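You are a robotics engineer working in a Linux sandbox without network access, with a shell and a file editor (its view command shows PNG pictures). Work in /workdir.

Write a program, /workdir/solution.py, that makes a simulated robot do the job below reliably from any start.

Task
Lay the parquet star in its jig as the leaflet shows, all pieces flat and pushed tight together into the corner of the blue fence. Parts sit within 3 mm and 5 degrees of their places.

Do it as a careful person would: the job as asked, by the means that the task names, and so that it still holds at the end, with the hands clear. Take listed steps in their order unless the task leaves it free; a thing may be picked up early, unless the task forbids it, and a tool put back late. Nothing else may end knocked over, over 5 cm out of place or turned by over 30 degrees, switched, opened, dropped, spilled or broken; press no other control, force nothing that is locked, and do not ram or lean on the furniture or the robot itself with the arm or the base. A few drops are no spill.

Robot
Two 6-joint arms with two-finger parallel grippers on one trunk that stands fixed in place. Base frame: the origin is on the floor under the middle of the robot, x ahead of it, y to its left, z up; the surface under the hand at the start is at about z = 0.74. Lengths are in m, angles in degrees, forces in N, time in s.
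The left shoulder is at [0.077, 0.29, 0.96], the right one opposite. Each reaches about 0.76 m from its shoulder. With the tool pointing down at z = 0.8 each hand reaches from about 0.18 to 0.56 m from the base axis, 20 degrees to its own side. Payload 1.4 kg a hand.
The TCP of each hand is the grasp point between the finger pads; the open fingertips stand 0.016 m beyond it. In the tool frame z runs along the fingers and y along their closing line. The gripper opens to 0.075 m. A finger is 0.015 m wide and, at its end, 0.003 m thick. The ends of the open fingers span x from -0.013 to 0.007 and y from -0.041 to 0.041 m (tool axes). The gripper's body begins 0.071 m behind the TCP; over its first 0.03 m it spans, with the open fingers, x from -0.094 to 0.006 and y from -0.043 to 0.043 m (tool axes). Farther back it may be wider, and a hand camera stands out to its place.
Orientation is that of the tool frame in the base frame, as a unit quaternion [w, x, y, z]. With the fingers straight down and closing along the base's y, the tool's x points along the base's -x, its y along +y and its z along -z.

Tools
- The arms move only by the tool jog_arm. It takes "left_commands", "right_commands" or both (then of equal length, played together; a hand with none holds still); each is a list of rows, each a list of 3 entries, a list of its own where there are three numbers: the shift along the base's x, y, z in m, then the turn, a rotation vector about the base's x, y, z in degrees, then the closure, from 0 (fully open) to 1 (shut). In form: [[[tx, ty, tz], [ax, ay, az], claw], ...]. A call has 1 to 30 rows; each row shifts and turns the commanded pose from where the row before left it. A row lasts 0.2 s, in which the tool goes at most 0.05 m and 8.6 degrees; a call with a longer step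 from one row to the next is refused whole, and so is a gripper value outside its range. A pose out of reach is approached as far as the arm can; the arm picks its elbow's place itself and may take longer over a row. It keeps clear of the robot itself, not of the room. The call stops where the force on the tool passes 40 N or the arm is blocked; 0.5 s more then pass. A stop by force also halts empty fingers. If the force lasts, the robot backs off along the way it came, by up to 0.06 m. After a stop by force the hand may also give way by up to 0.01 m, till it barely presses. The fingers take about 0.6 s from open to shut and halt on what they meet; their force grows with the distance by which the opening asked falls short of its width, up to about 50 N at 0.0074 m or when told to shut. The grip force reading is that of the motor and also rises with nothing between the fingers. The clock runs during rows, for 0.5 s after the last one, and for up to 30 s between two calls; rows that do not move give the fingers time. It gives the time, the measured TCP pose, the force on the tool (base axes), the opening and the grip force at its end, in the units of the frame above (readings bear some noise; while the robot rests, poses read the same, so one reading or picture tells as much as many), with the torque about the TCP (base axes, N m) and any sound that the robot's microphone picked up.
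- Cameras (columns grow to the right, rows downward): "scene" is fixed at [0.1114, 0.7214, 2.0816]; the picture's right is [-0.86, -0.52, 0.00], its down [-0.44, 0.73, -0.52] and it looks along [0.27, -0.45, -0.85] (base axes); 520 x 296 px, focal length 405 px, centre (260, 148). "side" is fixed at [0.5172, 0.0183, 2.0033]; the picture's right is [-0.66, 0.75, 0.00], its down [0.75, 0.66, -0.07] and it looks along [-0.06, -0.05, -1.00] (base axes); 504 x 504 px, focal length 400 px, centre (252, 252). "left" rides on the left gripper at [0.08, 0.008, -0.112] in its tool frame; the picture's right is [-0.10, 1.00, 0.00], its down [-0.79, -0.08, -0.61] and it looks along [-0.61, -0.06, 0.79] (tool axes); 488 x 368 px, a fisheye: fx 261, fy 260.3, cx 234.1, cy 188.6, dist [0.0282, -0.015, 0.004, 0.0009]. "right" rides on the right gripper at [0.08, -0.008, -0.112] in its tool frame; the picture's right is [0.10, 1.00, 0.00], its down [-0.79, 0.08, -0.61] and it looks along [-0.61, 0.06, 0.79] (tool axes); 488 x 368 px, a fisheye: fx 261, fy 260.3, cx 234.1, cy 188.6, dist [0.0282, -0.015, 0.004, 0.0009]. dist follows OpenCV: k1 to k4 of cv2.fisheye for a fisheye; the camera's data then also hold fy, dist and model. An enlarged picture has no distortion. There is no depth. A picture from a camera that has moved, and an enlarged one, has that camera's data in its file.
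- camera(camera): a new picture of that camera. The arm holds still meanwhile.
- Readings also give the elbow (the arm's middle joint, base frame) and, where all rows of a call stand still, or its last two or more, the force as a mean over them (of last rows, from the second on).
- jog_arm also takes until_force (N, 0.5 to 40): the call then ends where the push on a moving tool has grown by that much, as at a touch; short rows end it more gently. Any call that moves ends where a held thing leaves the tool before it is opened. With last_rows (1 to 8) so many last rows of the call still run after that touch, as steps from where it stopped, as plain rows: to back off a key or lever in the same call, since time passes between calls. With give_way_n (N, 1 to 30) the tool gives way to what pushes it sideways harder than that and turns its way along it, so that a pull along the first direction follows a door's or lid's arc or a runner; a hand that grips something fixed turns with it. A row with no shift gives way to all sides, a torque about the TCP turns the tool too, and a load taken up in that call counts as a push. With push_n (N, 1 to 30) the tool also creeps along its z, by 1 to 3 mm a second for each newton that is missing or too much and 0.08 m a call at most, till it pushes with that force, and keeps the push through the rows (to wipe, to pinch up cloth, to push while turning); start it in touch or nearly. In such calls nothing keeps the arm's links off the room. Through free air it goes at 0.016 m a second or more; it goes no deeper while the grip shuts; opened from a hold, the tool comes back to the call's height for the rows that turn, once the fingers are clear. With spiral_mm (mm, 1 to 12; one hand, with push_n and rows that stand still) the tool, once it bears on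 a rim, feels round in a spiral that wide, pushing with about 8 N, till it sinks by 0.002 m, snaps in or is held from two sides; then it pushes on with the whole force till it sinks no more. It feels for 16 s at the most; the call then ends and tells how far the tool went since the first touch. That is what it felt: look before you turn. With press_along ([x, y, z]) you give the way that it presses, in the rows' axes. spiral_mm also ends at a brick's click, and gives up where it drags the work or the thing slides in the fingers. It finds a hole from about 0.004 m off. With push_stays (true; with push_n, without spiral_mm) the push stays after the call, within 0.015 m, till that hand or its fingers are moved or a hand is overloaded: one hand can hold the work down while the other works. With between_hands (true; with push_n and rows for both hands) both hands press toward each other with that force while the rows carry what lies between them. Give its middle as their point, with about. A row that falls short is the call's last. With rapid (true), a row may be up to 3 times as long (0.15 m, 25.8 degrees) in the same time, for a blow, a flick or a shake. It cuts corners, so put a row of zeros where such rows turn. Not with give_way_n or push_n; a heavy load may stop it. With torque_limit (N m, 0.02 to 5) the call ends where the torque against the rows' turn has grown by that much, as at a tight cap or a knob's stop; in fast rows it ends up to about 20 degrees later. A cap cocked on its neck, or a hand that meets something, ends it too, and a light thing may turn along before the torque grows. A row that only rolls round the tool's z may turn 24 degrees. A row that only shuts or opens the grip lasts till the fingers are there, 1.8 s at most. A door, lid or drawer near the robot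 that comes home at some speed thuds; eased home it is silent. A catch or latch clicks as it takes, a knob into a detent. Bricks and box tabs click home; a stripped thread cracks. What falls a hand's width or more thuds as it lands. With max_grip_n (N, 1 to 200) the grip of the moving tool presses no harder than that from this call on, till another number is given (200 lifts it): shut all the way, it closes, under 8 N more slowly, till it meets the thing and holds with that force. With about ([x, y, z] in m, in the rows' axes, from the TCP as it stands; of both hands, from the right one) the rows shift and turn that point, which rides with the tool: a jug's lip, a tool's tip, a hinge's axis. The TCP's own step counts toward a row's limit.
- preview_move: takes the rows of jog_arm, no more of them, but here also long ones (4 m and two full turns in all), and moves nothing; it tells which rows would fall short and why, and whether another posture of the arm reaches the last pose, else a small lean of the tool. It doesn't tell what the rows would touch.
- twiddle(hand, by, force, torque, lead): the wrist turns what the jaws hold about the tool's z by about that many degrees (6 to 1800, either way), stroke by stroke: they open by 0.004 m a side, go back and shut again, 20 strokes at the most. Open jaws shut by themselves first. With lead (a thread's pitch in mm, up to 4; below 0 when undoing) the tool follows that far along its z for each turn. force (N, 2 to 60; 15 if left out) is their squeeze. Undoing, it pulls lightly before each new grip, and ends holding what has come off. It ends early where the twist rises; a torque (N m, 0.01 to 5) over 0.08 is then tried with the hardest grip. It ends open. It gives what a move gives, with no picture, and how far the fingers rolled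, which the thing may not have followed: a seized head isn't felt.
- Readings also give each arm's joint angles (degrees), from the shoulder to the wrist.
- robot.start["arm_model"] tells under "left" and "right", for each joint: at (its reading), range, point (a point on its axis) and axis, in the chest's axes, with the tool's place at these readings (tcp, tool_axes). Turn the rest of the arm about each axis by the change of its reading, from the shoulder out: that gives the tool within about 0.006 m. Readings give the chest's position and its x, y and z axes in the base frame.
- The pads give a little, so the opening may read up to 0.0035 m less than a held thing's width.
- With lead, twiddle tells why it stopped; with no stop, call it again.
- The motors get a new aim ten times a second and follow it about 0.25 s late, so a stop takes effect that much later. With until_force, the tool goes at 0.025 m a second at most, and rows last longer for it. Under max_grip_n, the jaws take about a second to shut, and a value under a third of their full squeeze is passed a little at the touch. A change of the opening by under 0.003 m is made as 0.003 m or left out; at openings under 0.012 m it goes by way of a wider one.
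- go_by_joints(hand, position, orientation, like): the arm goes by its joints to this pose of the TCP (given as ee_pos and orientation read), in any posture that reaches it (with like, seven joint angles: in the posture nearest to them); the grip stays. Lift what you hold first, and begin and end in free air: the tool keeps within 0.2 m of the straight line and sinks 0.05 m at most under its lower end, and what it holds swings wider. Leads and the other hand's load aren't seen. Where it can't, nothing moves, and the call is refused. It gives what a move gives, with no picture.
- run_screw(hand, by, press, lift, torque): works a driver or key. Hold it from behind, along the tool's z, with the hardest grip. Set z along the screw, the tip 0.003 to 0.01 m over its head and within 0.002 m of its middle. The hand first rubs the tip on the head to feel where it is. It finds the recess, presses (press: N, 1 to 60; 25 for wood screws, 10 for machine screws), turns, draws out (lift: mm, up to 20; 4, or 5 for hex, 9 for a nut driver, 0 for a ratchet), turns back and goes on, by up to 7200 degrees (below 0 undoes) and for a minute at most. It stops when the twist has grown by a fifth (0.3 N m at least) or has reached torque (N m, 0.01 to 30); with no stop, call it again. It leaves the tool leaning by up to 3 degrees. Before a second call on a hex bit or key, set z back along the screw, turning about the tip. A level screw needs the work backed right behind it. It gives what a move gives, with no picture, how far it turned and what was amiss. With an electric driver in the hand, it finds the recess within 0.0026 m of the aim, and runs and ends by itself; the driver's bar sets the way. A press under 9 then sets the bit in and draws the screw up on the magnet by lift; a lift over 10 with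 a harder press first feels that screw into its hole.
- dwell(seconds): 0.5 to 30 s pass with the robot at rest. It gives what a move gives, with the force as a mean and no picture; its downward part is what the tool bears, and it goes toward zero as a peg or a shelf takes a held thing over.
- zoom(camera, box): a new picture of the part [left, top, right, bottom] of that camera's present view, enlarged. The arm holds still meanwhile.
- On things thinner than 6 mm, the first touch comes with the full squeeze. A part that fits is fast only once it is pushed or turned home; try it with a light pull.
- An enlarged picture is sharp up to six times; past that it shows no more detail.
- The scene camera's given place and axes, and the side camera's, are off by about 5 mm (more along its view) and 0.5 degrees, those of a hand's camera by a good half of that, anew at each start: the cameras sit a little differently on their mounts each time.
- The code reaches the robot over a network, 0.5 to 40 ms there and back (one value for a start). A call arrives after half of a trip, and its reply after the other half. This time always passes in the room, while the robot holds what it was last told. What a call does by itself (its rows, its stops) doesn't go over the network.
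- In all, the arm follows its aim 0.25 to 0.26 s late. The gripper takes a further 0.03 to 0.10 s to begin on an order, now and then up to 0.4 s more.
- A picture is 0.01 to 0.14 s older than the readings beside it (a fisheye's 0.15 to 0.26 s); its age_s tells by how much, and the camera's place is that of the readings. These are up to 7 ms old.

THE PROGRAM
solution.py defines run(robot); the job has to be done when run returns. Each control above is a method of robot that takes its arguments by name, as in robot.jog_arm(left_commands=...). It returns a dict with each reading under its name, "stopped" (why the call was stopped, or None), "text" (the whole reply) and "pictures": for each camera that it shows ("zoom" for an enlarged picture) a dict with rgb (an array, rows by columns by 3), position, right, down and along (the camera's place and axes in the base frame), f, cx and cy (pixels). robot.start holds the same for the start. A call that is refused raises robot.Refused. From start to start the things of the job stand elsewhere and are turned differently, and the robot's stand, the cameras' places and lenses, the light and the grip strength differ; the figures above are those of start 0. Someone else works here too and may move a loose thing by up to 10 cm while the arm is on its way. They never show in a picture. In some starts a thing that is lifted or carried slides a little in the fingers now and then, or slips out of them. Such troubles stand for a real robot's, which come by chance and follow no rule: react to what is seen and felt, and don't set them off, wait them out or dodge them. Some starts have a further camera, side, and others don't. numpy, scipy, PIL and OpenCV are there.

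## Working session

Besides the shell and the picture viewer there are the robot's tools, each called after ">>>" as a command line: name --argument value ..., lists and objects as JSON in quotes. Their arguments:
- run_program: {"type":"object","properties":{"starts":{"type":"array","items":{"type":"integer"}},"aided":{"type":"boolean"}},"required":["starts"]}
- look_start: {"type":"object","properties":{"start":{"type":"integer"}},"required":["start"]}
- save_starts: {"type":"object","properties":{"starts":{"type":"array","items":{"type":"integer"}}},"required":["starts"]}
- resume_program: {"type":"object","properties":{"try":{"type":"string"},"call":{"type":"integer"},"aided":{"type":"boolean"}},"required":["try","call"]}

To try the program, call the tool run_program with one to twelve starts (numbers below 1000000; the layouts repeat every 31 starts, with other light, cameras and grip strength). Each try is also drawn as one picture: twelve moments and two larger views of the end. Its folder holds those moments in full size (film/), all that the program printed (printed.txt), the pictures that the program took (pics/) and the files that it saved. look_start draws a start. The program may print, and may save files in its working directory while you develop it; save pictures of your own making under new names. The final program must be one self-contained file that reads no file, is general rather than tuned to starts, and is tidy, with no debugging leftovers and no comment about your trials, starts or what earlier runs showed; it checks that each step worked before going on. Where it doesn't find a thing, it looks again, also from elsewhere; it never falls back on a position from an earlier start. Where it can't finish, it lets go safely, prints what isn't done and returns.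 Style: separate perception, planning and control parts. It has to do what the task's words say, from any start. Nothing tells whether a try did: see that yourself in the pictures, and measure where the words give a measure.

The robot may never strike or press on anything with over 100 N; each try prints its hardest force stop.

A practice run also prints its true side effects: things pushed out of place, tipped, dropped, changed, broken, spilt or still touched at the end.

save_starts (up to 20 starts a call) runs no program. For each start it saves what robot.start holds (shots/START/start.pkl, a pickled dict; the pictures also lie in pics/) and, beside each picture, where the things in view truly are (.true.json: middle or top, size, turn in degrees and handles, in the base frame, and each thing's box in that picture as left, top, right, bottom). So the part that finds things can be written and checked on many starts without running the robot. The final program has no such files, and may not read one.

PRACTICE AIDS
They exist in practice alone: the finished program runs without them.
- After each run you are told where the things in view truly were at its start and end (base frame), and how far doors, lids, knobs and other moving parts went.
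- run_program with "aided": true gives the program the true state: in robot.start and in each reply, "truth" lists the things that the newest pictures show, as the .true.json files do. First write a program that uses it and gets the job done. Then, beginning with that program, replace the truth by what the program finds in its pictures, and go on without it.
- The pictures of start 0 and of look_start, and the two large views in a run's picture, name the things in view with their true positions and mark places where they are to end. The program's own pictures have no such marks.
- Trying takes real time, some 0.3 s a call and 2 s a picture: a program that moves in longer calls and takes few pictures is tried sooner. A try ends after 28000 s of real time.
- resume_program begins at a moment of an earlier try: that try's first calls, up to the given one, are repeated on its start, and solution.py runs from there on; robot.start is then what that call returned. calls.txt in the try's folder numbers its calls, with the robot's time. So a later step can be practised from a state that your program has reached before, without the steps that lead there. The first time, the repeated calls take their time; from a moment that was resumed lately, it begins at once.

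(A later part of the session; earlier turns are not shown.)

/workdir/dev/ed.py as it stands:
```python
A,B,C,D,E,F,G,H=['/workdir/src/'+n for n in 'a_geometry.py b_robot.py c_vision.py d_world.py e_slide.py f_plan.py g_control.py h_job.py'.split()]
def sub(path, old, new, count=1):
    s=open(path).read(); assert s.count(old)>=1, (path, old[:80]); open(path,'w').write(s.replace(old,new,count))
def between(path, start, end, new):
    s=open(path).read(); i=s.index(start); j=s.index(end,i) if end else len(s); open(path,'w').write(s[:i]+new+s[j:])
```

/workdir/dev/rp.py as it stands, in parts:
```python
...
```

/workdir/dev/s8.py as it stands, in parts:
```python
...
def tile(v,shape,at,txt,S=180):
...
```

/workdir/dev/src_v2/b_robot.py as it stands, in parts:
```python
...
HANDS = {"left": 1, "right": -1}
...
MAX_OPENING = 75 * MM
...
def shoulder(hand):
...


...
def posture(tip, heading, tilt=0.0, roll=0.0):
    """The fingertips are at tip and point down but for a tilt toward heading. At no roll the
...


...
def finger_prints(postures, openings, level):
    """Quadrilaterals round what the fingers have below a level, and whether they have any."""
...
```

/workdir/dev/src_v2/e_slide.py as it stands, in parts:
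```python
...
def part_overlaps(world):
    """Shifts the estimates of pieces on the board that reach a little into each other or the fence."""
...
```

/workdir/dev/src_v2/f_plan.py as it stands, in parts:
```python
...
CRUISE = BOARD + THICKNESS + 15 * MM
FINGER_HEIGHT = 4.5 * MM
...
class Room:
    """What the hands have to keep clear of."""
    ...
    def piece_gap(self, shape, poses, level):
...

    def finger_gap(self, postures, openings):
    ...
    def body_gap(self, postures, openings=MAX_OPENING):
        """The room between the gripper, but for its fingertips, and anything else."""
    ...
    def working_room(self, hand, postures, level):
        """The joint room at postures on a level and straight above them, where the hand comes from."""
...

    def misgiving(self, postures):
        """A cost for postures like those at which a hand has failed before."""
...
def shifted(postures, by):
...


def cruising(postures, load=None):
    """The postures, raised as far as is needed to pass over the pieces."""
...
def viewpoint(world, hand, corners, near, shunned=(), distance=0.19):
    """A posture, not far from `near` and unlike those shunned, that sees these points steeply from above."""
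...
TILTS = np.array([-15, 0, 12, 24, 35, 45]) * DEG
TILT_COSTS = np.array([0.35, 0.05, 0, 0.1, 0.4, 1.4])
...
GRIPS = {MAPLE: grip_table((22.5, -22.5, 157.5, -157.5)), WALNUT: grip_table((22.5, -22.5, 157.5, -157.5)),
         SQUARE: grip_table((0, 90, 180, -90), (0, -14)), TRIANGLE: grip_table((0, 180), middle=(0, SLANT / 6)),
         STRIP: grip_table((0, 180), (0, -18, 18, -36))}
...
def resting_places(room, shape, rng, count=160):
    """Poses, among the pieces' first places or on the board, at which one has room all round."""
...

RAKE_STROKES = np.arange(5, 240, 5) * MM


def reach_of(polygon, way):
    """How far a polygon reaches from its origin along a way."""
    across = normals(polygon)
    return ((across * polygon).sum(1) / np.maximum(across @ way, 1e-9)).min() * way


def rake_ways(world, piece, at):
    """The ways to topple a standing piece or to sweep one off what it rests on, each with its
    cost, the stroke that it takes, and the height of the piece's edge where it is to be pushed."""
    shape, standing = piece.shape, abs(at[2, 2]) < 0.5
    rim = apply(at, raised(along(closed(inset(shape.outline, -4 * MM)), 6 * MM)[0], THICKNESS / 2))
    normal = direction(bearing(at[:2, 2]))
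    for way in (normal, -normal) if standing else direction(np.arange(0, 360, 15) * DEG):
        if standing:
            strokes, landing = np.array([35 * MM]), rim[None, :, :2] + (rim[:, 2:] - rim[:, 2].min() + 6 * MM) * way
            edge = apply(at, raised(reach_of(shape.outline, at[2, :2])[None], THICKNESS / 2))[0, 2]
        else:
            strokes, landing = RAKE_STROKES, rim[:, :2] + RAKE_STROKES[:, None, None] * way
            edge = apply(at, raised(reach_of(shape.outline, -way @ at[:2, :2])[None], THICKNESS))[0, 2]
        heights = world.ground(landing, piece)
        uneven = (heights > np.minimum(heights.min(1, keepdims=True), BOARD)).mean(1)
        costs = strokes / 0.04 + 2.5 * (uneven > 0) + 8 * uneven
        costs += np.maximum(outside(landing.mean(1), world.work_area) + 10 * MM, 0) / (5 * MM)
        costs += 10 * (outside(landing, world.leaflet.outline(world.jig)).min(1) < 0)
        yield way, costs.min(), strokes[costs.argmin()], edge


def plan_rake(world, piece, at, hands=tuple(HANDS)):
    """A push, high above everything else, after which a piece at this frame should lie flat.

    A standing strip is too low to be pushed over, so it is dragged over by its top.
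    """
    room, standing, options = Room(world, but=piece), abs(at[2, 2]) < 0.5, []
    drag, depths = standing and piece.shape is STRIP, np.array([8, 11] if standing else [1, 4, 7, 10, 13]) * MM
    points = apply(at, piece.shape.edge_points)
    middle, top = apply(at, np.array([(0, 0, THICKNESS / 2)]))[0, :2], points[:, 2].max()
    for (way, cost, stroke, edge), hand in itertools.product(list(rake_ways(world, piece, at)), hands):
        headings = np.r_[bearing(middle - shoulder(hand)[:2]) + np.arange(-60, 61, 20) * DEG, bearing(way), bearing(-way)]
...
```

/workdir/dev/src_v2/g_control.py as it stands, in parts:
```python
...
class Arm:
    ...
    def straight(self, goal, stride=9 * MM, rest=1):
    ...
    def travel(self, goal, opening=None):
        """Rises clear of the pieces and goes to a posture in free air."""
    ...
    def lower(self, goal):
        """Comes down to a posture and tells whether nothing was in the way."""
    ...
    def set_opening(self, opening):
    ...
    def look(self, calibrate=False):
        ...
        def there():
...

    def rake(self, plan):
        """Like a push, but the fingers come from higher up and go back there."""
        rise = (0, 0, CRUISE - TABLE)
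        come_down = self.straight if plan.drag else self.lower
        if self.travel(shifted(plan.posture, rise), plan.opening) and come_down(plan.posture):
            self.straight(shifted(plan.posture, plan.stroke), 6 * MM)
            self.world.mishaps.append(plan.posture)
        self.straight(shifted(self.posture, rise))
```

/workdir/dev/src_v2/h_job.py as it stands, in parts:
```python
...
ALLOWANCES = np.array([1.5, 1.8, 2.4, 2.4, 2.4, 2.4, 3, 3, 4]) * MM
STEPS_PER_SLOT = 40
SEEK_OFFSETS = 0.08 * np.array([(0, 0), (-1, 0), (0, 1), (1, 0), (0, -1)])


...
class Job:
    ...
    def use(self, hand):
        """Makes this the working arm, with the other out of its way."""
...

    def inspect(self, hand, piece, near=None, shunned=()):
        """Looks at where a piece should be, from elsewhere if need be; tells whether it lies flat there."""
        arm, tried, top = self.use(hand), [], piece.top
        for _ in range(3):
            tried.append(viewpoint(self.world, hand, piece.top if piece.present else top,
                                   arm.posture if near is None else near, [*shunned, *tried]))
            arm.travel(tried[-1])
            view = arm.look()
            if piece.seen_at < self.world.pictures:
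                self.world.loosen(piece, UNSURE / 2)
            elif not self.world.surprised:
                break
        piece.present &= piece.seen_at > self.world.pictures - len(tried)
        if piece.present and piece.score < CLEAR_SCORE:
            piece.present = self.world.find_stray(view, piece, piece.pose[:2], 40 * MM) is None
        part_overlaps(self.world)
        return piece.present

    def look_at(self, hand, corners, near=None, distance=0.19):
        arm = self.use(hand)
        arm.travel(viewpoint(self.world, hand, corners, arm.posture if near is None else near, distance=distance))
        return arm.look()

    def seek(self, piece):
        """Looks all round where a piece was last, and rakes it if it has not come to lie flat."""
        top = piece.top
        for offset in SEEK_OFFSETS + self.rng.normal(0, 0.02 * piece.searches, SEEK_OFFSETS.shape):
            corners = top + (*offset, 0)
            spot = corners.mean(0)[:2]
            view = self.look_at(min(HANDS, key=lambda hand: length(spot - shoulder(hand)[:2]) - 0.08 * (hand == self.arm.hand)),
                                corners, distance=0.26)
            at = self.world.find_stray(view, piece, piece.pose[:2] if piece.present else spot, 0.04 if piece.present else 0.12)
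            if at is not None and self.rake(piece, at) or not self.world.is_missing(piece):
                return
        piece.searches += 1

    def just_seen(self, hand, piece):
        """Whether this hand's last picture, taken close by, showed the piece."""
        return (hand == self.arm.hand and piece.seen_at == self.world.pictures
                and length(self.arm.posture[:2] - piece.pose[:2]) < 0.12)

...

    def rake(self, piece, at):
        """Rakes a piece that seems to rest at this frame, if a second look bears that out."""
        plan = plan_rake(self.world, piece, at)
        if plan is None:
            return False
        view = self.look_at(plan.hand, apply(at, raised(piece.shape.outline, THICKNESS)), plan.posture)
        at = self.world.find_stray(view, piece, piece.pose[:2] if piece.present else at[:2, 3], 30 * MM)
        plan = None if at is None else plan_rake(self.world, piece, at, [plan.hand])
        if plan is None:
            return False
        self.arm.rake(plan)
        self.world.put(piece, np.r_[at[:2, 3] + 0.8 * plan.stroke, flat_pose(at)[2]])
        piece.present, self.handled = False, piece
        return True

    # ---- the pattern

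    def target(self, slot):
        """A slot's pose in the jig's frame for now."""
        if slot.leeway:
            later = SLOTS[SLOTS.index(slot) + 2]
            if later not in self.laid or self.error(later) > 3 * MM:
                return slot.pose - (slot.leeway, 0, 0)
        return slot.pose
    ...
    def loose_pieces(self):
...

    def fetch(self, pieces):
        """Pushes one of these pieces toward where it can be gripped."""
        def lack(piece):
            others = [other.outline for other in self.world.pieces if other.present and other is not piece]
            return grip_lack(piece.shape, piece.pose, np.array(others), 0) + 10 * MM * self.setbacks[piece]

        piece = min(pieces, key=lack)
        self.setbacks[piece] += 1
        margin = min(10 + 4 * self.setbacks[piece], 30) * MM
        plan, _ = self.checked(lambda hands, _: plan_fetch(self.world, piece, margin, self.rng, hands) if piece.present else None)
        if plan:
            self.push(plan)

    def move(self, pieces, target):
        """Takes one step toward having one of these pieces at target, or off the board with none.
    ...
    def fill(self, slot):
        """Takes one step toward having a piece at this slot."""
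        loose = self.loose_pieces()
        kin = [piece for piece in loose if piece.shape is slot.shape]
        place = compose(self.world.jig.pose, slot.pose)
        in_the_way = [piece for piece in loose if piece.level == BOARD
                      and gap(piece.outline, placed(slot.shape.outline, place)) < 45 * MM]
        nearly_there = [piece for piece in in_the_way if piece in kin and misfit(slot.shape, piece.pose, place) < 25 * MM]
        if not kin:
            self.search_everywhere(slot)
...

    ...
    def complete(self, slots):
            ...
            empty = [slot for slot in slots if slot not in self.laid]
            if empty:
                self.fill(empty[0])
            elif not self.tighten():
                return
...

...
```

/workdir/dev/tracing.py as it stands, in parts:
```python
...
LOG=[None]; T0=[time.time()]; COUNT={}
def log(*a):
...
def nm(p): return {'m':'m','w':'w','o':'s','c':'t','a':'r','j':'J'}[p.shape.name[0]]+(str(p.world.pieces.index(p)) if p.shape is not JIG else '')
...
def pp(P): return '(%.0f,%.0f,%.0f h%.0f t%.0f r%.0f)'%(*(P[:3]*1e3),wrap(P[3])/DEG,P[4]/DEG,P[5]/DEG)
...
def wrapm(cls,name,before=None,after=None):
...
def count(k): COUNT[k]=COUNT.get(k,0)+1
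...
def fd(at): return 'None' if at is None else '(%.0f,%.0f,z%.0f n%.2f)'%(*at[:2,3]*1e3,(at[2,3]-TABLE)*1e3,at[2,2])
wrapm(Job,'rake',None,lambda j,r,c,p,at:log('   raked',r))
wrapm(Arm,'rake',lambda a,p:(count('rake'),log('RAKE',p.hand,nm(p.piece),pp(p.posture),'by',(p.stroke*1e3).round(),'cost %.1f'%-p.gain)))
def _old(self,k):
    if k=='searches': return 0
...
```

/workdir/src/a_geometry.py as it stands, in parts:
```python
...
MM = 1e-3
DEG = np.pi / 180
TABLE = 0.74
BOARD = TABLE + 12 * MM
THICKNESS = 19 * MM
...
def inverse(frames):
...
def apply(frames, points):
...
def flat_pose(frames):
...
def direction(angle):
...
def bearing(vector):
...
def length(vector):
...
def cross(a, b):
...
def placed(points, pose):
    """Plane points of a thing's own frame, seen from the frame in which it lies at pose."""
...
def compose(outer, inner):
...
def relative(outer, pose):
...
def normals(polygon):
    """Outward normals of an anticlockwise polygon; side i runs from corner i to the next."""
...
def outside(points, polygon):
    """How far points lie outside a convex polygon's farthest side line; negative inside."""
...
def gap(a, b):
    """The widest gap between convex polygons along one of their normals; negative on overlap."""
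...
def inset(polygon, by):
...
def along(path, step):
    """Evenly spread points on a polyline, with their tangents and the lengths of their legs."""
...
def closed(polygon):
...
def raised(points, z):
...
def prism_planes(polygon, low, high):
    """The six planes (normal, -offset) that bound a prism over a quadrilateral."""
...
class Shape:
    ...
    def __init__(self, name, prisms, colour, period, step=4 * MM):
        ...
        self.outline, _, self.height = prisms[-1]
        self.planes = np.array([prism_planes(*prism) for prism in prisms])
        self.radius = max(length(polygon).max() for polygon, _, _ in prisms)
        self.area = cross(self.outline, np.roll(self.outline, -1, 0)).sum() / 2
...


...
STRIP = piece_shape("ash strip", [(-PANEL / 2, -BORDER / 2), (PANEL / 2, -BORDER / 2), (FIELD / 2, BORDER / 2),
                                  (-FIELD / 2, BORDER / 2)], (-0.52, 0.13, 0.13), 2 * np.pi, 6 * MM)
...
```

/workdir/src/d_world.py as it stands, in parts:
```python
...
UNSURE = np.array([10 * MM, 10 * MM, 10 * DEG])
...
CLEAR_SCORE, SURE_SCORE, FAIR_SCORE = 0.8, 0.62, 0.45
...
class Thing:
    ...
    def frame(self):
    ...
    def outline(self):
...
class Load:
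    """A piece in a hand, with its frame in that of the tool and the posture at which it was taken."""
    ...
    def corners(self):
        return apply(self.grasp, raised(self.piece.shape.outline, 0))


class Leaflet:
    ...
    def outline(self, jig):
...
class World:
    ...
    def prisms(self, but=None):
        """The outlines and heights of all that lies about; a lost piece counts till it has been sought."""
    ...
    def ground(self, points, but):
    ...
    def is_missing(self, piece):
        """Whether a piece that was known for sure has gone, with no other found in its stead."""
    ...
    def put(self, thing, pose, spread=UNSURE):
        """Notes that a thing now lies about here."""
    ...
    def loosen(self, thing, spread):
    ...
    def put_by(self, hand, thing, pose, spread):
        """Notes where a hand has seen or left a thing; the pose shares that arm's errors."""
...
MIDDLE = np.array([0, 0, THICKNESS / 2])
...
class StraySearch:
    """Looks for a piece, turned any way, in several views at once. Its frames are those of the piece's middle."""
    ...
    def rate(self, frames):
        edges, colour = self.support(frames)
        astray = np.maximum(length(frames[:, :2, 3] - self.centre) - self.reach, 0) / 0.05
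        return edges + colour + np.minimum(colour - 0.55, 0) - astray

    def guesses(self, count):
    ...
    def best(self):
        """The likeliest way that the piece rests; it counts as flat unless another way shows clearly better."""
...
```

```bash
cd /workdir/dev; cat > e4.py <<'E'
from ed import *
sub(D,'''        astray = np.maximum(length(frames[:, :2, 3] - self.centre) - self.reach, 0) / 0.05
        return edges + colour + np.minimum(colour - 0.55, 0) - astray
''','''        skin = apply(frames, self.skin)
        buried = (self.ground[self.plans[0].index(skin[..., :2])] > skin[..., 2]).mean(1)
        astray = np.maximum(length(frames[:, :2, 3] - self.centre) - self.reach, 0) / 0.05
        return edges + colour + np.minimum(colour - 0.55, 0) - 3 * buried - astray
''')
sub(D,'''        return apply(self.grasp, raised(self.piece.shape.outline, 0))
''','''        return apply(self.grasp, self.piece.shape.corners)
''')
sub(A,'''        self.planes = np.array([prism_planes(*prism) for prism in prisms])
''','''        self.corners = np.vstack([raised(self.outline, z) for z in prisms[-1][1:]])
        self.planes = np.array([prism_planes(*prism) for prism in prisms])
''')
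between(F,'RAKE_STROKES = ',None,'''RAKE_STROKES = np.arange(5, 240, 5) * MM
RISE = np.array([0, 0, CRUISE - TABLE])


@dataclass
class Rake:
    """Lower the shut fingertips beside a stray piece, or onto it to drag it, and move them level."""
    hand: str
    posture: np.ndarray
    stroke: np.ndarray
    drag: bool
    cost: float


@dataclass
class Rescue:
    """Grip a stray piece as it is and let it go at a posture where it has room."""
    hand: str
    posture: np.ndarray
    opening: float
    goal: np.ndarray
    cost: float


def reach_of(polygon, way):
    """How far a polygon reaches from its origin along a way."""
    across = normals(polygon)
    return ((across * polygon).sum(1) / np.maximum(across @ way, 1e-9)).min() * way


def rake_ways(world, piece, stray):
    """The ways to topple a standing piece or to sweep one off what it rests on, each with its
    cost, the stroke that it takes, and the height of the piece's edge where it is to be pushed."""
    shape, at = piece.shape, stray.frame
    rim = apply(at, raised(along(closed(inset(shape.outline, -4 * MM)), 6 * MM)[0], THICKNESS / 2))
    normal = direction(bearing(at[:2, 2]))
    for way in (normal, -normal) if stray.standing else direction(np.arange(0, 360, 15) * DEG):
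        if stray.standing:
            strokes, landing = np.array([35 * MM]), rim[None, :, :2] + (rim[:, 2:] - rim[:, 2].min() + 6 * MM) * way
            edge = apply(at, raised(reach_of(shape.outline, at[2, :2])[None], THICKNESS / 2))[0, 2]
        else:
            strokes, landing = RAKE_STROKES, rim[:, :2] + RAKE_STROKES[:, None, None] * way
            edge = apply(at, raised(reach_of(shape.outline, -way @ at[:2, :2])[None], THICKNESS))[0, 2]
        heights = world.ground(landing, piece)
        uneven = (heights > np.minimum(heights.min(1, keepdims=True), BOARD)).mean(1)
        costs = strokes / 0.04 + 4 * (uneven > 0) + 8 * uneven
        costs += np.maximum(outside(landing.mean(1), world.work_area) + 10 * MM, 0) / (5 * MM)
        costs += 10 * (outside(landing, world.leaflet.outline(world.jig)).min(1) < 0)
        yield way, costs.min(), strokes[costs.argmin()], edge


def rakes(room, piece, stray, hand):
    """Pushes, high above everything else, after which a stray piece should lie flat.

    A standing strip is too low to be pushed over, so it is dragged over by its top.
    """
    drag, depths = stray.standing and piece.shape is STRIP, np.array([8, 11] if stray.standing else [1, 4, 7, 10, 13]) * MM
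    points, middle = apply(stray.frame, piece.shape.edge_points), stray.middle[:2]
    for way, cost, stroke, edge in rake_ways(room.world, piece, stray):
        headings = np.r_[bearing(middle - shoulder(hand)[:2]) + np.arange(-60, 61, 20) * DEG, bearing(way), bearing(-way)]
        heading, tilt, depth = np.array(list(itertools.product(headings, np.array([0, 18, 36, 50]) * DEG, depths))).T
        foremost = 6 * MM * np.sin(tilt) * (-1 if drag else np.sign(direction(heading) @ way))
        starts = posture(raised(np.tile(middle, (len(depth), 1)), edge - depth - foremost), heading, tilt)
        lead = ((finger_prints(starts, 0 * depth, points[:, 2].max())[0] - middle) @ way).max((1, 2))
        rear = ((middle - points[abs(cross(way, points[:, :2] - middle)) < 14 * MM, :2]) @ way).max()
        on_top = 2 * MM * way + 5 * MM * (tilt[:, None] > 0) * direction(heading)
        starts = shifted(starts, on_top if drag else -np.outer(lead + rear + 6 * MM, way))
        path = shifted(starts[:, None], np.outer(np.linspace(0, stroke + 10 * MM, 3 + int(stroke / (15 * MM))), way))
        usable = np.flatnonzero((room.working_room(hand, path, TABLE) > 0).all(1))
        if len(usable):
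            path, shut = path[usable], np.zeros(path[usable].shape[:2])
            free = (room.finger_gap(shifted(path, (0, 0, -2 * MM)), shut) > MM) & (room.body_gap(path, shut) > 3 * MM)
            hold = lead / (16 * MM) + (depth - 8 * MM) / (4 * MM) if stray.standing else (13 * MM - depth) / (5 * MM)
            costs = cost + room.misgiving(starts) + tilt / 2 + hold
            for index in usable[free.all(1)]:
                yield Rake(hand, starts[index], (stroke + 10 * MM) * way, drag, costs[index])


def pinches(shape):
    """Where a piece can be held, by two sides or by its top and bottom: (point, way across, cost)."""
    for x, y, heading, cost in GRIPS[shape]:
        yield np.array([x, y, THICKNESS / 2]), raised(direction(heading + np.pi / 2), 0), cost
    for point, side in itertools.product([np.zeros(2), *(0.7 * shape.core[length(shape.core) < 35 * MM])], (1, -1)):
        yield raised(point, THICKNESS / 2), np.array([0, 0, side]), length(point) / (30 * MM)


def stray_grips(shape, at):
    """Rows of posture, opening and cost that grip a piece at a frame with the fingers closing level."""
    points = apply(at, shape.edge_points)
    for (point, across, cost), depth in itertools.product(pinches(shape), (1 * MM, 5 * MM)):
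        across, tip = at[:3, :3] @ across, apply(at, point[None])[0] - (0, 0, depth)
        heading = bearing(across) - np.pi / 2
        span = cross(direction(heading), (points - tip)[abs((points - tip)[:, :2] @ direction(heading)) < 22 * MM])
        tip[:2] += (span.min() + span.max()) / 2 * direction(heading + np.pi / 2)
        for (tilt, effort), margin in itertools.product(zip(TILTS, TILT_COSTS), (4 * MM, 8 * MM)):
            opening = np.ptp(span) + 2 * margin
            if abs(across[2]) < 0.62 and opening < MAX_OPENING and tip[2] > TABLE + FINGER_HEIGHT:
                yield (*shifted(posture(tip, heading, tilt), (9 * MM * tilt - 3 * MM) * direction(heading)), opening,
                       cost + effort + 4 * across[2] ** 2 + (13 * MM - depth - margin) / (8 * MM))


def rescues(room, piece, stray, hand, rng):
    """Grips that take a stray piece to a free place, where it falls flat or can be toppled."""
    grips = np.array(list(stray_grips(piece.shape, stray.frame))).reshape(-1, 8)
    grips = grips[room.working_room(hand, grips[:, :6], TABLE) > 0]
    if not len(grips):
        return
    gaps = room.finger_gap(grips[:, :6], grips[:, 6])
    costs = 2 + stray.standing + grips[:, 7] + np.exp(-np.maximum(gaps, 0) / (2 * MM)) + room.misgiving(grips[:, :6])
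    usable = np.flatnonzero((gaps > MM) & (room.body_gap(grips[:, :6], grips[:, 6]) > 3 * MM))
    here, lowest = np.r_[stray.middle[:2], flat_pose(stray.frame)[2]], apply(stray.frame, piece.shape.corners)[:, 2].min()
    for (level, places), index in itertools.product(resting_places(room, piece.shape, rng), sorted(usable, key=costs.take)[:8]):
        start, opening = grips[index, :6], grips[index, 6]
        held = relative(here, start[[0, 1, 3]])
        goals = posture(raised(placed(held[None, :2], places)[:, 0], start[2] - lowest + level + MM), places[:, 2] + held[2], start[4])
        fits = np.flatnonzero(room.working_room(hand, goals, TABLE) > 0)
        if len(fits):
            places, goals, openings = places[fits], goals[fits], np.full(len(fits), opening)
            extra = (np.exp(1 - room.piece_gap(piece.shape, places, level) / (15 * MM)) + 0.3 * (level == BOARD)
                     + length(places[:, :2] - here[:2]) / 0.6 + length(places[:, :2] - (0.35, 0)) / 0.6)
            extra[(room.finger_gap(goals, openings) < 3 * MM) | (room.body_gap(goals, openings) < 3 * MM)] = np.inf
            if np.isfinite(extra.min()):
                yield Rescue(hand, start, opening, goals[extra.argmin()], costs[index] + extra.min() - 0.8)


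def plan_remedy(world, piece, stray, rng, hands=tuple(HANDS)):
    """The cheapest rake or rescue for a piece that does not lie flat."""
    room = Room(world, but=piece)
    plans = [plan for hand in hands for plan in (*rakes(room, piece, stray, hand), *rescues(room, piece, stray, hand, rng))]
    return min(plans, key=lambda plan: plan.cost, default=None)
''')
between(G,'    def rake(self, plan):',None,'''    def rake(self, plan):
        """Like a push, but the fingers come from higher up and go back there."""
        come_down = self.straight if plan.drag else self.lower
        if self.travel(shifted(plan.posture, RISE), 0) and come_down(plan.posture):
            self.straight(shifted(plan.posture, plan.stroke), 6 * MM)
            self.world.mishaps.append(plan.posture)
        self.straight(shifted(self.posture, RISE))

    def rescue(self, plan, piece, stray):
        """Lifts a stray piece and lets it down elsewhere; gives where it should be by now."""
        place = stray.middle[:2]
        if self.travel(shifted(plan.posture, RISE), plan.opening) and self.lower(plan.posture):
            self.world.mishaps.append(plan.posture)
            self.set_opening(0)
            load = Load(piece, inverse(self.tool) @ stray.frame, plan.posture)
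            if self.opening > THICKNESS / 2 and self.straight(shifted(plan.posture, RISE / 2)):
                self.load = load
                if self.travel(cruising(plan.goal, load)):
                    self.lower(plan.goal)
                place, self.load = apply(self.tool @ load.grasp, MIDDLE[None])[0, :2], None
            self.set_opening(plan.opening)
        self.straight(shifted(self.posture, RISE))
        return place
''')
between(H,'    def inspect(self','    def just_seen(','''    def inspect(self, hand, piece, near=None, shunned=()):
        """Looks at where a piece should be, from elsewhere if need be; tells whether it lies flat there."""
        tried, top = [], piece.top
        for _ in range(3):
            view = self.look_at(hand, piece.top if piece.present else top, near, [*shunned, *tried])
            tried.append(self.arm.posture)
            if piece.seen_at < self.world.pictures:
                self.world.loosen(piece, UNSURE / 2)
            elif not self.world.surprised:
                break
        piece.present &= piece.seen_at > self.world.pictures - len(tried)
        if piece.present and piece.score < CLEAR_SCORE:
            piece.present = self.lies_flat(piece, view)
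        part_overlaps(self.world)
        return piece.present

    def lies_flat(self, piece, view):
        """Checks a piece that does not show clearly, as it may lean or lie on others."""
        views, tried, top = [view], [], piece.top
        while not StraySearch(self.world, views, piece, top.mean(0)[:2], 30 * MM).best().flat:
            if len(views) == 3:
                return False
            tried.append(self.arm.posture)
            views.append(self.look_at(self.arm.hand, top, shunned=tried))
        return True

    def look_at(self, hand, corners, near=None, shunned=(), distance=0.19):
        arm = self.use(hand)
        arm.travel(viewpoint(self.world, hand, corners, arm.posture if near is None else near, shunned, distance))
        return arm.look()

    def nearest_hand(self, point):
        return min(HANDS, key=lambda hand: length(point[:2] - shoulder(hand)[:2]) - 0.08 * (hand == self.arm.hand))

    def seek(self, piece):
        """Looks all round where a piece was last, and sees to it that it lies flat."""
        top, views = piece.top, []
        for offset, least_rate in zip(SEEK_OFFSETS + self.rng.normal(0, 0.02 * piece.searches, SEEK_OFFSETS.shape), SEEK_RATES):
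            corners = top + (*offset, 0)
            views.append(self.look_at(self.nearest_hand(corners.mean(0)), corners, distance=0.26))
            if piece.present:
                top = piece.top
                if piece.score > CLEAR_SCORE or self.inspect(self.arm.hand, piece):
                    return
            elif not self.world.is_missing(piece):
                return
            stray = StraySearch(self.world, views, piece, top.mean(0)[:2], SEEK_REACH).best()
            if stray.rate > least_rate and self.see_to(piece, stray):
                return
        piece.searches += 1

''')
between(H,'    def rake(self, piece, at):','    # ---- the pattern','''    def see_to(self, piece, stray):
        """Looks at a stray piece from two sides, then rakes or lifts it unless it lies flat.

        Tells whether it was there and anything could be done.
        """
        plan = None if stray.flat else plan_remedy(self.world, piece, stray, self.rng)
        hand, corners = plan.hand if plan else self.nearest_hand(stray.middle), apply(stray.frame, piece.shape.corners)
        corners[:, 2] = corners[:, 2].max()
        views = [self.look_at(hand, corners, plan and plan.posture)]
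        views.append(self.look_at(hand, corners, shunned=[self.arm.posture]))
        stray = StraySearch(self.world, views, piece, stray.middle[:2], 40 * MM).best()
        if stray.rate < SEEK_RATES[-1]:
            return False
        self.world.put_by(hand, piece, flat_pose(stray.frame), UNSURE / 4)
        if stray.flat and self.inspect(hand, piece):
            return True
        piece.present = False
        plan = plan_remedy(self.world, piece, stray, self.rng, [hand])
        if plan is None:
            return False
        if isinstance(plan, Rake):
            self.arm.rake(plan)
            pose = np.r_[stray.middle[:2] + 0.8 * plan.stroke, piece.pose[2]]
        else:
            pose = np.r_[self.arm.rescue(plan, piece, stray), piece.pose[2] + self.arm.posture[3] - plan.posture[3]]
        self.world.put(piece, pose)
        piece.present, self.handled = False, piece
        return True

''')
sub(H,'''SEEK_OFFSETS = 0.08 * np.array([(0, 0), (-1, 0), (0, 1), (1, 0), (0, -1)])
''','''# Where a lost piece is sought, and how clearly it has to show after each of these views.
SEEK_OFFSETS, SEEK_REACH = 0.08 * np.array([(0, 0), (-1, 0), (0, 1), (1, 0), (0, -1)]), 0.14
SEEK_RATES = (1.5, 1.3, 1.2, 1.1, 0.75)
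''')
sub(H,'STEPS_PER_SLOT = 40','STEPS_PER_SLOT = 90')
sub('/workdir/dev/tracing.py','''wrapm(Job,'rake',None,lambda j,r,c,p,at:log('   raked',r))
wrapm(Arm,'rake',lambda a,p:(count('rake'),log('RAKE',p.hand,nm(p.piece),pp(p.posture),'by',(p.stroke*1e3).round(),'cost %.1f'%-p.gain)))
''','''wrapm(Job,'see_to',lambda j,p,s:log('SEE_TO',nm(p)),lambda j,r,c,p,at:log('   seen to',r))
wrapm(Job,'lies_flat',None,lambda j,r,c,p,v:r or log('NOTFLAT',nm(p)))
wrapm(StraySearch,'best',None,lambda S,r,c:LOG[0] and log('      stray',nm(S.piece),len(S.plans),fd(r.frame@frame(MIDDLE)),'%.2f'%r.rate,'flat' if r.flat else ''))
wrapm(Arm,'rake',lambda a,p:(count('rake'),log('RAKE',p.hand,pp(p.posture),'by',(p.stroke*1e3).round(),'drag' if p.drag else '','cost %.1f'%p.cost)))
wrapm(Arm,'rescue',lambda a,p,q,s:(count('rescue'),log('RESCUE',p.hand,nm(q),pp(p.posture),'open %.0f'%(p.opening*1e3),'->',pp(p.goal),'cost %.1f'%p.cost)),lambda a,r,c,*x:log('   rescued',r*1e3))
wrapm(Arm,'set_opening',None,lambda a,r,c,o:o==0 and log('    shut %.1f'%(a.opening*1e3)))
''')
E
python e4.py; cat > s10.py <<'E'
from s8 import *
def ds(p):
    if p is None: return 'None'
    if isinstance(p,Rake): return 'RAKE %s %s by %s %.1f'%(p.hand[0],pp(p.posture),(p.stroke*1e3).round(),p.cost)
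    return 'RESCUE %s %s o%.0f -> %s %.1f'%(p.hand[0],pp(p.posture),p.opening*1e3,pp(p.goal),p.cost)
for i,(run,ns,idx,c,W,vs) in enumerate(pickle.load(open(sys.argv[1],'rb'))):
    for v in vs: v.colours=v.colours.astype(np.float32)
    p=W.pieces[idx]; S=StraySearch(W,vs,p,c,.13); st=S.best(); t=time.time(); W.mishaps=[]
    print(i,run[-3:],len(ns),nm(p),'%s %.2f %s'%(fd(st.frame@frame(MIDDLE)),st.rate,'FLAT' if st.flat else ds(plan_remedy(W,p,st,np.random.default_rng(0)))),'%.1fs'%(time.time()-t),flush=True)
E
(python s10.py /tmp/ep1.pkl > /tmp/o1.txt 2>&1 & python s10.py /tmp/ep2.pkl > /tmp/o2.txt 2>&1; wait); cat /tmp/o1.txt /tmp/o2.txt
```

```text
0 102 5 r12 (541,-450,z18 n0.48) 1.34 RAKE r (541,-455,764 h-77 t18 r0) by [-44.   7.] 1.6 0.2s
1 102 1 r12 (517,-451,z9 n1.00) 1.34 FLAT 0.0s
2 102 5 r3 (453,-37,z32 n0.03) 1.41 RESCUE r (452,-38,767 h47 t12 r0) o36 -> (389,-105,768 h28 t12 r0) 3.1 0.3s
3 102 2 r3 (438,-23,z30 n1.00) 1.53 RAKE l (458,55,768 h-101 t0 r0) by [-18. -68.] 1.5 2.2s
4 102 2 r3 (438,-50,z28 n1.00) 1.62 RAKE r (438,-1,765 h-27 t0 r0) by [ -0. -40.] 0.8 2.2s
5 102 1 r3 (441,-74,z21 n1.00) 1.71 FLAT 0.0s
6 102 5 t17 (485,-249,z30 n-0.01) 1.62 RESCUE r (485,-250,765 h86 t12 r0) o35 -> (459,-325,755 h2 t12 r0) 3.1 0.3s
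7 102 2 t17 (509,-261,z23 n0.92) 1.81 RAKE r (519,-224,766 h-35 t0 r0) by [ -9. -34.] 0.6 1.4s
8 102 1 t17 (505,-285,z9 n1.00) 1.84 FLAT 0.0s
9 102 5 m0 (453,75,z19 n-0.02) 1.71 RESCUE l (453,76,754 h-92 t12 r0) o36 -> (410,95,755 h-31 t12 r0) 2.7 0.4s
10 102 1 m0 (477,75,z9 n1.00) 1.76 FLAT 0.0s
11 102 5 m5 (255,-9,z20 n0.04) 1.76 RAKE r (271,-23,771 h36 t0 r0) by [-34.  29.] 1.2 0.3s
12 102 2 m5 (242,14,z20 n0.03) 1.79 RAKE r (230,31,772 h40 t0 r0) by [ 25. -37.] 1.2 0.3s
13 102 3 m5 (219,31,z9 n1.00) 1.35 FLAT 0.0s
14 102 5 t17 (475,-304,z9 n1.00) 0.92 FLAT 0.0s
15 104 5 r12 (564,-278,z22 n0.88) 0.75 RAKE r (537,-178,766 h-58 t0 r0) by [ 12. -43.] 0.9 1.2s
16 104 2 r12 (565,-282,z17 n1.00) 0.88 RESCUE r (564,-281,752 h-55 t12 r0) o44 -> (438,-116,765 h41 t12 r0) 2.3 1.2s
17 104 2 r12 (539,-330,z9 n1.00) 0.98 FLAT 0.0s
18 104 4 s10 (490,-53,z41 n1.00) 1.41 RAKE r (528,-30,779 h-10 t18 r0) by [-65. -38.] 1.8 1.9s
19 104 1 s10 (435,-79,z21 n1.00) 1.63 FLAT 0.0s
20 104 5 w9 (467,105,z20 n-0.03) 1.47 RESCUE l (466,106,765 h-39 t12 r0) o36 -> (346,206,766 h-120 t12 r0) 3.4 0.2s
21 104 2 w9 (466,85,z30 n0.30) 1.74 RESCUE l (463,85,765 h-7 t0 r0) o49 -> (323,175,767 h-58 t0 r0) 3.4 0.4s
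22 104 5 w9 (446,121,z19 n0.82) 1.12 RAKE l (479,154,764 h-85 t0 r0) by [-11. -11.] 0.1 1.9s
23 104 2 m3 (426,-92,z21 n1.00) 1.49 FLAT 0.0s
24 104 3 t0 (394,-67,z21 n1.00) 1.80 FLAT 0.0s
25 104 5 r2 (398,-43,z41 n1.00) 1.42 RESCUE r (398,-44,776 h90 t12 r0) o44 -> (318,133,746 h47 t12 r0) 1.9 1.9s
26 104 5 r2 (315,-54,z21 n0.26) 1.23 RAKE l (313,-55,766 h-74 t0 r0) by [-45.  -6.] 1.2 0.3s
27 104 5 r2 (316,-60,z21 n0.23) 1.21 RAKE l (314,-60,766 h8 t0 r0) by [-45.  -6.] 1.3 0.3s
28 104 5 r2 (316,-56,z23 n0.20) 1.18 RAKE l (314,-57,768 h-74 t0 r0) by [-45.  -6.] 1.2 0.3s
29 104 5 r2 (315,-56,z23 n0.23) 1.26 RESCUE l (315,-55,758 h-83 t12 r0) o41 -> (298,111,753 h-102 t12 r0) 3.2 0.3s
30 104 5 r2 (315,-51,z21 n-0.24) 1.18 RAKE l (313,-52,767 h-74 t0 r0) by [-45.  -6.] 1.2 0.3s
31 104 5 r2 (314,-61,z32 n0.13) 0.93 RESCUE l (314,-60,767 h-82 t12 r0) o39 -> (298,111,759 h-103 t12 r0) 3.0 0.3s
0 106 5 s1 (550,249,z9 n1.00) 1.49 FLAT 0.0s
1 106 4 s0 (509,208,z29 n0.99) 1.77 RAKE l (458,178,767 h-12 t0 r0) by [39. 22.] 0.9 1.2s
2 106 5 t13 (578,-146,z18 n0.89) 1.82 RAKE r (636,-161,773 h-23 t36 r0) by [-29.   8.] 0.8 1.0s
3 106 2 t13 (567,-144,z17 n0.92) 1.83 RAKE r (625,-159,768 h-23 t36 r0) by [-19.   5.] 0.6 1.0s
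4 106 1 t13 (563,-155,z9 n1.00) 1.85 FLAT 0.0s
5 106 5 w6 (478,97,z31 n0.01) 1.41 RESCUE l (478,97,777 h-135 t12 r0) o35 -> (395,35,778 h71 t12 r0) 3.3 0.4s
6 106 5 w6 (468,104,z32 n0.70) 1.38 RAKE l (487,176,776 h-86 t0 r0) by [ -5. -19.] 0.2 1.5s
7 106 2 w10 (469,260,z9 n1.00) 1.28 FLAT 0.0s
8 106 5 w10 (466,260,z17 n0.90) 1.41 RAKE l (402,260,751 h-66 t0 r0) by [15.  0.] 0.1 1.0s
9 106 5 w11 (469,72,z21 n1.00) 1.31 FLAT 0.0s
10 106 2 w11 (469,50,z21 n1.00) 1.49 FLAT 0.0s
11 106 5 w10 (465,260,z17 n0.90) 1.56 RAKE l (401,260,751 h-66 t0 r0) by [15.  0.] 0.1 0.9s
12 106 5 w11 (468,48,z21 n1.00) 1.26 FLAT 0.0s
13 106 5 w10 (466,260,z15 n0.96) 1.58 RAKE l (402,260,750 h-66 t0 r0) by [15.  0.] 0.1 1.2s
14 109 5 w7 (450,203,z33 n0.97) 1.54 RAKE l (478,174,776 h-74 t18 r0) by [-53.  53.] 1.8 2.1s
15 109 2 w7 (416,249,z31 n0.01) 1.72 RAKE l (435,239,784 h-27 t0 r0) by [-40.  20.] 1.3 0.4s
16 109 1 w7 (390,261,z9 n1.00) 1.66 FLAT 0.0s
17 109 5 m8 (397,175,z41 n1.00) 1.54 RAKE l (416,209,777 h-80 t0 r0) by [-35. -61.] 1.5 1.7s
18 109 1 m8 (326,118,z21 n1.00) 1.53 FLAT 0.0s
19 109 5 s5 (436,190,z35 n0.94) 1.75 RAKE l (423,140,783 h-76 t0 r0) by [16. 58.] 1.2 1.7s
20 109 5 s5 (432,225,z22 n0.95) 1.68 RAKE l (391,201,759 h-11 t18 r0) by [26. 15.] 0.7 1.9s
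21 109 2 s5 (432,225,z21 n0.94) 1.78 RAKE l (392,202,763 h-71 t36 r0) by [26. 15.] 0.8 1.8s
22 109 5 s5 (451,238,z9 n1.00) 1.69 FLAT 0.0s
23 109 3 s11 (479,-5,z32 n0.93) 1.39 RAKE l (522,20,779 h-56 t18 r0) by [-17. -10.] 0.4 1.5s
24 109 1 s11 (467,-0,z21 n1.00) 1.52 FLAT 0.0s
25 109 5 w3 (561,143,z41 n1.00) 1.46 RESCUE l (562,143,776 h29 t24 r0) o55 -> (462,272,747 h31 t24 r0) 2.3 1.2s
26 109 5 w3 (559,144,z41 n1.00) 1.45 RESCUE l (560,143,776 h-15 t24 r0) o55 -> (459,277,746 h-43 t24 r0) 2.3 1.2s
27 109 5 w3 (559,143,z42 n1.00) 1.47 RESCUE l (560,143,777 h-14 t24 r0) o55 -> (433,261,747 h-50 t24 r0) 2.3 1.2s
28 109 5 w3 (558,144,z43 n1.00) 1.22 RESCUE l (559,144,778 h-17 t24 r0) o56 -> (462,272,748 h-15 t24 r0) 2.3 1.3s
29 109 5 w3 (561,143,z41 n1.00) 1.33 RAKE l (552,108,780 h-57 t18 r0) by [25. 92.] 2.3 1.2s
30 109 5 w3 (561,144,z42 n1.00) 1.40 RAKE l (561,105,780 h-57 t18 r0) by [ 0. 90.] 2.2 1.2s
31 118 2 r10 (597,-314,z15 n-0.07) 1.28 RAKE r (600,-313,762 h14 t18 r0) by [-44. -11.] 1.6 0.1s
32 118 3 r10 (567,-323,z17 n0.08) 1.25 RAKE r (568,-329,764 h-63 t18 r0) by [-38. -24.] 1.3 0.1s
33 118 4 r10 (537,-343,z15 n0.14) 1.21 RAKE r (536,-345,761 h46 t0 r0) by [-31. -32.] 1.3 0.1s
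34 118 1 r10 (562,-326,z9 n1.00) 1.28 FLAT 0.0s
```

```bash
cd /workdir/dev; cat > e5.py <<'E'
from ed import *
sub(F,"costs = 2 + stray.standing + grips[:, 7]","costs = 3 * stray.standing + grips[:, 7]")
sub(H,'''    def fetch(self, pieces):''','''    def in_the_way(self, slot, margin):
        """The loose pieces that lie on the board within a margin of a slot."""
        outline = placed(slot.shape.outline, compose(self.world.jig.pose, slot.pose))
        return [piece for piece in self.loose_pieces() if piece.level == BOARD and gap(piece.outline, outline) < margin]

    def fetch(self, pieces):''')
sub(H,'''        loose = self.loose_pieces()
        kin = [piece for piece in loose if piece.shape is slot.shape]
        place = compose(self.world.jig.pose, slot.pose)
        in_the_way = [piece for piece in loose if piece.level == BOARD
                      and gap(piece.outline, placed(slot.shape.outline, place)) < 45 * MM]
''','''        kin = [piece for piece in self.loose_pieces() if piece.shape is slot.shape]
        place, in_the_way = compose(self.world.jig.pose, slot.pose), self.in_the_way(slot, 45 * MM)
''')
sub(H,'''            if empty:
                self.fill(empty[0])
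''','''            intruders = [piece for slot in self.laid for piece in self.in_the_way(slot, -4 * MM)]
            if intruders:
                self.move(intruders, None)
            elif empty:
                self.fill(empty[0])
''')
E
python e5.py; cat ../solution.py; rm -rf ../runs/02*/snap ../runs/01*/snap
```

```text
import sys; sys.path[:0]=['/workdir/dev','/workdir/src']
import butter
def run(robot): butter.go2(robot,.5,.35)
```

>>> run_program --starts '[102,104,106,109]'

```text
start 102: the program ran to its end; ended at 3560 s after 1639 calls; force stops 0; side effects: none; picture: runs/037_start102/film.png
truly, at the start (base frame, m): maple diamond middle [0.217, 0.041, 0.749], turned 65.0 degrees; walnut diamond middle [0.23, -0.316, 0.749], turned -93.0 degrees; maple diamond middle [0.429, 0.18, 0.749], turned -120.0 degrees; walnut diamond middle [0.398, -0.38, 0.749], turned -180.0 degrees; maple diamond middle [0.349, -0.474, 0.749], turned 33.0 degrees; walnut diamond middle [0.269, 0.375, 0.749], turned -2.0 degrees; maple diamond middle [0.439, -0.474, 0.749], turned 90.0 degrees; walnut diamond middle [0.348, 0.272, 0.749], turned -90.0 degrees; oak square middle [0.241, -0.062, 0.749], turned 175.0 degrees; cherry triangle middle [0.45, 0.281, 0.749], turned -164.0 degrees; ash border strip middle [0.527, 0.217, 0.749], turned -91.0 degrees; oak square middle [0.344, -0.302, 0.749], turned -100.0 degrees; cherry triangle middle [0.316, -0.61, 0.749], turned 128.0 degrees; ash border strip middle [0.507, -0.418, 0.749], turned -95.0 degrees; oak square middle [0.257, 0.21, 0.749], turned 59.0 degrees; cherry triangle middle [0.44, 0.378, 0.749], turned -47.0 degrees
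truly, at the end (base frame, m): maple diamond middle [0.217, 0.041, 0.749], turned 65.0 degrees; walnut diamond middle [0.23, -0.316, 0.749], turned -93.0 degrees; maple diamond middle [0.428, 0.18, 0.749], turned -120.0 degrees; walnut diamond middle [0.398, -0.38, 0.749], turned -180.0 degrees; maple diamond middle [0.349, -0.474, 0.749], turned 33.0 degrees; walnut diamond middle [0.269, 0.375, 0.749], turned -2.0 degrees; maple diamond middle [0.439, -0.474, 0.749], turned 90.0 degrees; walnut diamond middle [0.348, 0.272, 0.749], turned -90.0 degrees; oak square middle [0.241, -0.062, 0.749], turned 175.0 degrees; cherry triangle middle [0.45, 0.281, 0.749], turned -164.0 degrees; ash border strip middle [0.41, 0.112, 0.754], turned 14.0 degrees; oak square middle [0.344, -0.302, 0.749], turned -100.0 degrees; cherry triangle middle [0.316, -0.61, 0.749], turned 128.0 degrees; ash border strip middle [0.528, -0.1, 0.761], turned 90.0 degrees; oak square middle [0.257, 0.21, 0.749], turned 59.0 degrees; cherry triangle middle [0.44, 0.378, 0.749], turned -47.0 degrees
UNFINISHED piece 2 of 20 (ash strip) could not be laid {'search': 1, 'carry': 22, 'butter': 2, 'seek': 71, 'rescue': 4, 'rake': 48, 'push': 2} cpu 964 max err 0.4

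start 104: the program ran to its end; ended at 7552 s after 3183 calls; force stops 0; side effects: none; picture: runs/037_start104/film.png
truly, at the start (base frame, m): maple diamond middle [0.403, 0.166, 0.749], turned -154.0 degrees; walnut diamond middle [0.287, -0.291, 0.749], turned 100.0 degrees; maple diamond middle [0.289, 0.075, 0.749], turned -67.0 degrees; walnut diamond middle [0.29, -0.154, 0.749], turned -98.0 degrees; maple diamond middle [0.29, -0.414, 0.749], turned -95.0 degrees; walnut diamond middle [0.264, 0.353, 0.749], turned -129.0 degrees; maple diamond middle [0.393, -0.353, 0.749], turned -78.0 degrees; walnut diamond middle [0.43, 0.293, 0.749], turned -12.0 degrees; oak square middle [0.478, 0.421, 0.749], turned 139.0 degrees; cherry triangle middle [0.648, 0.343, 0.749], turned 163.0 degrees; ash border strip middle [0.564, 0.244, 0.749], turned -85.0 degrees; oak square middle [0.48, -0.254, 0.749], turned -98.0 degrees; cherry triangle middle [0.562, -0.526, 0.749], turned 171.0 degrees; ash border strip middle [0.564, -0.342, 0.749], turned -89.0 degrees; oak square middle [0.291, 0.193, 0.749], turned -162.0 degrees; cherry triangle middle [0.367, 0.451, 0.749], turned -59.0 degrees
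truly, at the end (base frame, m): maple diamond middle [0.452, -0.002, 0.761], turned 113.0 degrees; walnut diamond middle [0.491, -0.002, 0.761], turned 68.0 degrees; maple diamond middle [0.424, -0.068, 0.761], turned 22.0 degrees; walnut diamond middle [0.452, -0.095, 0.761], turned 67.0 degrees; maple diamond middle [0.491, -0.095, 0.761], turned -68.0 degrees; walnut diamond middle [0.425, -0.029, 0.761], turned -22.0 degrees; maple diamond middle [0.518, -0.029, 0.761], turned 23.0 degrees; walnut diamond middle [0.518, -0.068, 0.761], turned -22.0 degrees; oak square middle [0.405, 0.017, 0.761], turned 0.0 degrees; cherry triangle middle [0.397, -0.049, 0.761], turned 90.0 degrees; ash border strip middle [0.578, -0.049, 0.761], turned 90.0 degrees; oak square middle [0.537, 0.017, 0.761], turned -180.0 degrees; cherry triangle middle [0.471, 0.025, 0.761], turned 0.0 degrees; ash border strip middle [0.558, -0.269, 0.757], turned -73.0 degrees; oak square middle [0.537, -0.115, 0.761], turned 90.0 degrees; cherry triangle middle [0.471, -0.122, 0.761], turned 0.0 degrees
UNFINISHED a ash strip is nowhere to be seen {'carry': 39, 'butter': 13, 'seek': 121, 'rake': 98, 'push': 44, 'fetch': 10, 'rescue': 11, 'search': 5} cpu 1939 max err 2.4

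start 106: the program ran to its end; ended at 2529 s after 1046 calls; force stops 0; side effects: none; picture: runs/037_start106/film.png
truly, at the start (base frame, m): maple diamond middle [0.268, 0.165, 0.749], turned -52.0 degrees; walnut diamond middle [0.294, -0.115, 0.749], turned -119.0 degrees; maple diamond middle [0.359, 0.273, 0.749], turned -91.0 degrees; walnut diamond middle [0.432, -0.146, 0.749], turned 8.0 degrees; maple diamond middle [0.354, -0.245, 0.749], turned 52.0 degrees; walnut diamond middle [0.426, 0.51, 0.749], turned 88.0 degrees; maple diamond middle [0.382, -0.409, 0.749], turned -101.0 degrees; walnut diamond middle [0.311, 0.411, 0.749], turned -96.0 degrees; oak square middle [0.483, 0.245, 0.749], turned -98.0 degrees; cherry triangle middle [0.439, 0.419, 0.749], turned -1.0 degrees; ash border strip middle [0.568, 0.35, 0.749], turned -89.0 degrees; oak square middle [0.717, -0.279, 0.749], turned 117.0 degrees; cherry triangle middle [0.489, -0.348, 0.749], turned 161.0 degrees; ash border strip middle [0.575, -0.278, 0.749], turned -88.0 degrees; oak square middle [0.487, 0.338, 0.749], turned -176.0 degrees; cherry triangle middle [0.545, 0.546, 0.749], turned 92.0 degrees
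truly, at the end (base frame, m): maple diamond middle [0.491, 0.005, 0.761], turned -68.0 degrees; walnut diamond middle [0.491, 0.098, 0.761], turned -112.0 degrees; maple diamond middle [0.518, 0.071, 0.761], turned 22.0 degrees; walnut diamond middle [0.452, 0.004, 0.761], turned 68.0 degrees; maple diamond middle [0.424, 0.032, 0.761], turned 23.0 degrees; walnut diamond middle [0.518, 0.032, 0.761], turned 157.0 degrees; maple diamond middle [0.452, 0.098, 0.761], turned -68.0 degrees; walnut diamond middle [0.425, 0.07, 0.761], turned 157.0 degrees; oak square middle [0.406, 0.117, 0.761], turned 90.0 degrees; cherry triangle middle [0.545, 0.051, 0.761], turned 90.0 degrees; ash border strip middle [0.578, 0.051, 0.761], turned 90.0 degrees; oak square middle [0.406, -0.015, 0.761], turned -179.0 degrees; cherry triangle middle [0.471, 0.125, 0.761], turned 180.0 degrees; ash border strip middle [0.471, 0.158, 0.761], turned -180.0 degrees; oak square middle [0.537, 0.117, 0.761], turned 90.0 degrees; cherry triangle middle [0.472, -0.024, 0.761], turned 0.0 degrees
DONE {'carry': 35, 'push': 37, 'butter': 14, 'seek': 21, 'rake': 10, 'rescue': 2, 'fetch': 7} cpu 311 max err 1.5

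start 109: the program ran to its end; ended at 2862 s after 1144 calls; force stops 0; side effects: none; picture: runs/037_start109/film.png
truly, at the start (base frame, m): maple diamond middle [0.288, 0.273, 0.749], turned 29.0 degrees; walnut diamond middle [0.324, -0.171, 0.749], turned 88.0 degrees; maple diamond middle [0.394, 0.269, 0.749], turned -71.0 degrees; walnut diamond middle [0.399, -0.205, 0.749], turned -85.0 degrees; maple diamond middle [0.389, -0.464, 0.749], turned -107.0 degrees; walnut diamond middle [0.598, 0.567, 0.749], turned 57.0 degrees; maple diamond middle [0.48, -0.444, 0.749], turned 104.0 degrees; walnut diamond middle [0.362, 0.39, 0.749], turned -115.0 degrees; oak square middle [0.484, 0.269, 0.749], turned -104.0 degrees; cherry triangle middle [0.474, 0.464, 0.749], turned 63.0 degrees; ash border strip middle [0.57, 0.376, 0.749], turned -87.0 degrees; oak square middle [0.476, -0.168, 0.749], turned -167.0 degrees; cherry triangle middle [0.753, -0.223, 0.749], turned -61.0 degrees; ash border strip middle [0.565, -0.255, 0.749], turned -90.0 degrees; oak square middle [0.485, 0.354, 0.749], turned -110.0 degrees; cherry triangle middle [0.385, 0.573, 0.749], turned -22.0 degrees
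truly, at the end (base frame, m): maple diamond middle [0.424, 0.032, 0.761], turned -157.0 degrees; walnut diamond middle [0.518, 0.032, 0.761], turned 157.0 degrees; maple diamond middle [0.518, 0.071, 0.761], turned 22.0 degrees; walnut diamond middle [0.491, 0.098, 0.761], turned -112.0 degrees; maple diamond middle [0.491, 0.005, 0.761], turned -68.0 degrees; walnut diamond middle [0.424, 0.071, 0.761], turned -22.0 degrees; maple diamond middle [0.452, 0.098, 0.761], turned -67.0 degrees; walnut diamond middle [0.452, 0.005, 0.761], turned -112.0 degrees; oak square middle [0.406, 0.117, 0.761], turned 0.0 degrees; cherry triangle middle [0.472, -0.023, 0.761], turned 180.0 degrees; ash border strip middle [0.578, 0.051, 0.761], turned 90.0 degrees; oak square middle [0.537, -0.014, 0.761], turned 180.0 degrees; cherry triangle middle [0.396, 0.05, 0.761], turned -89.0 degrees; ash border strip middle [0.471, 0.158, 0.761], turned -180.0 degrees; oak square middle [0.537, 0.117, 0.761], turned -90.0 degrees; cherry triangle middle [0.545, 0.051, 0.761], turned 90.0 degrees
DONE {'carry': 33, 'butter': 9, 'push': 59, 'seek': 20, 'rescue': 5, 'rake': 10, 'fetch': 9, 'anew': 2} cpu 378 max err 1.4
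```

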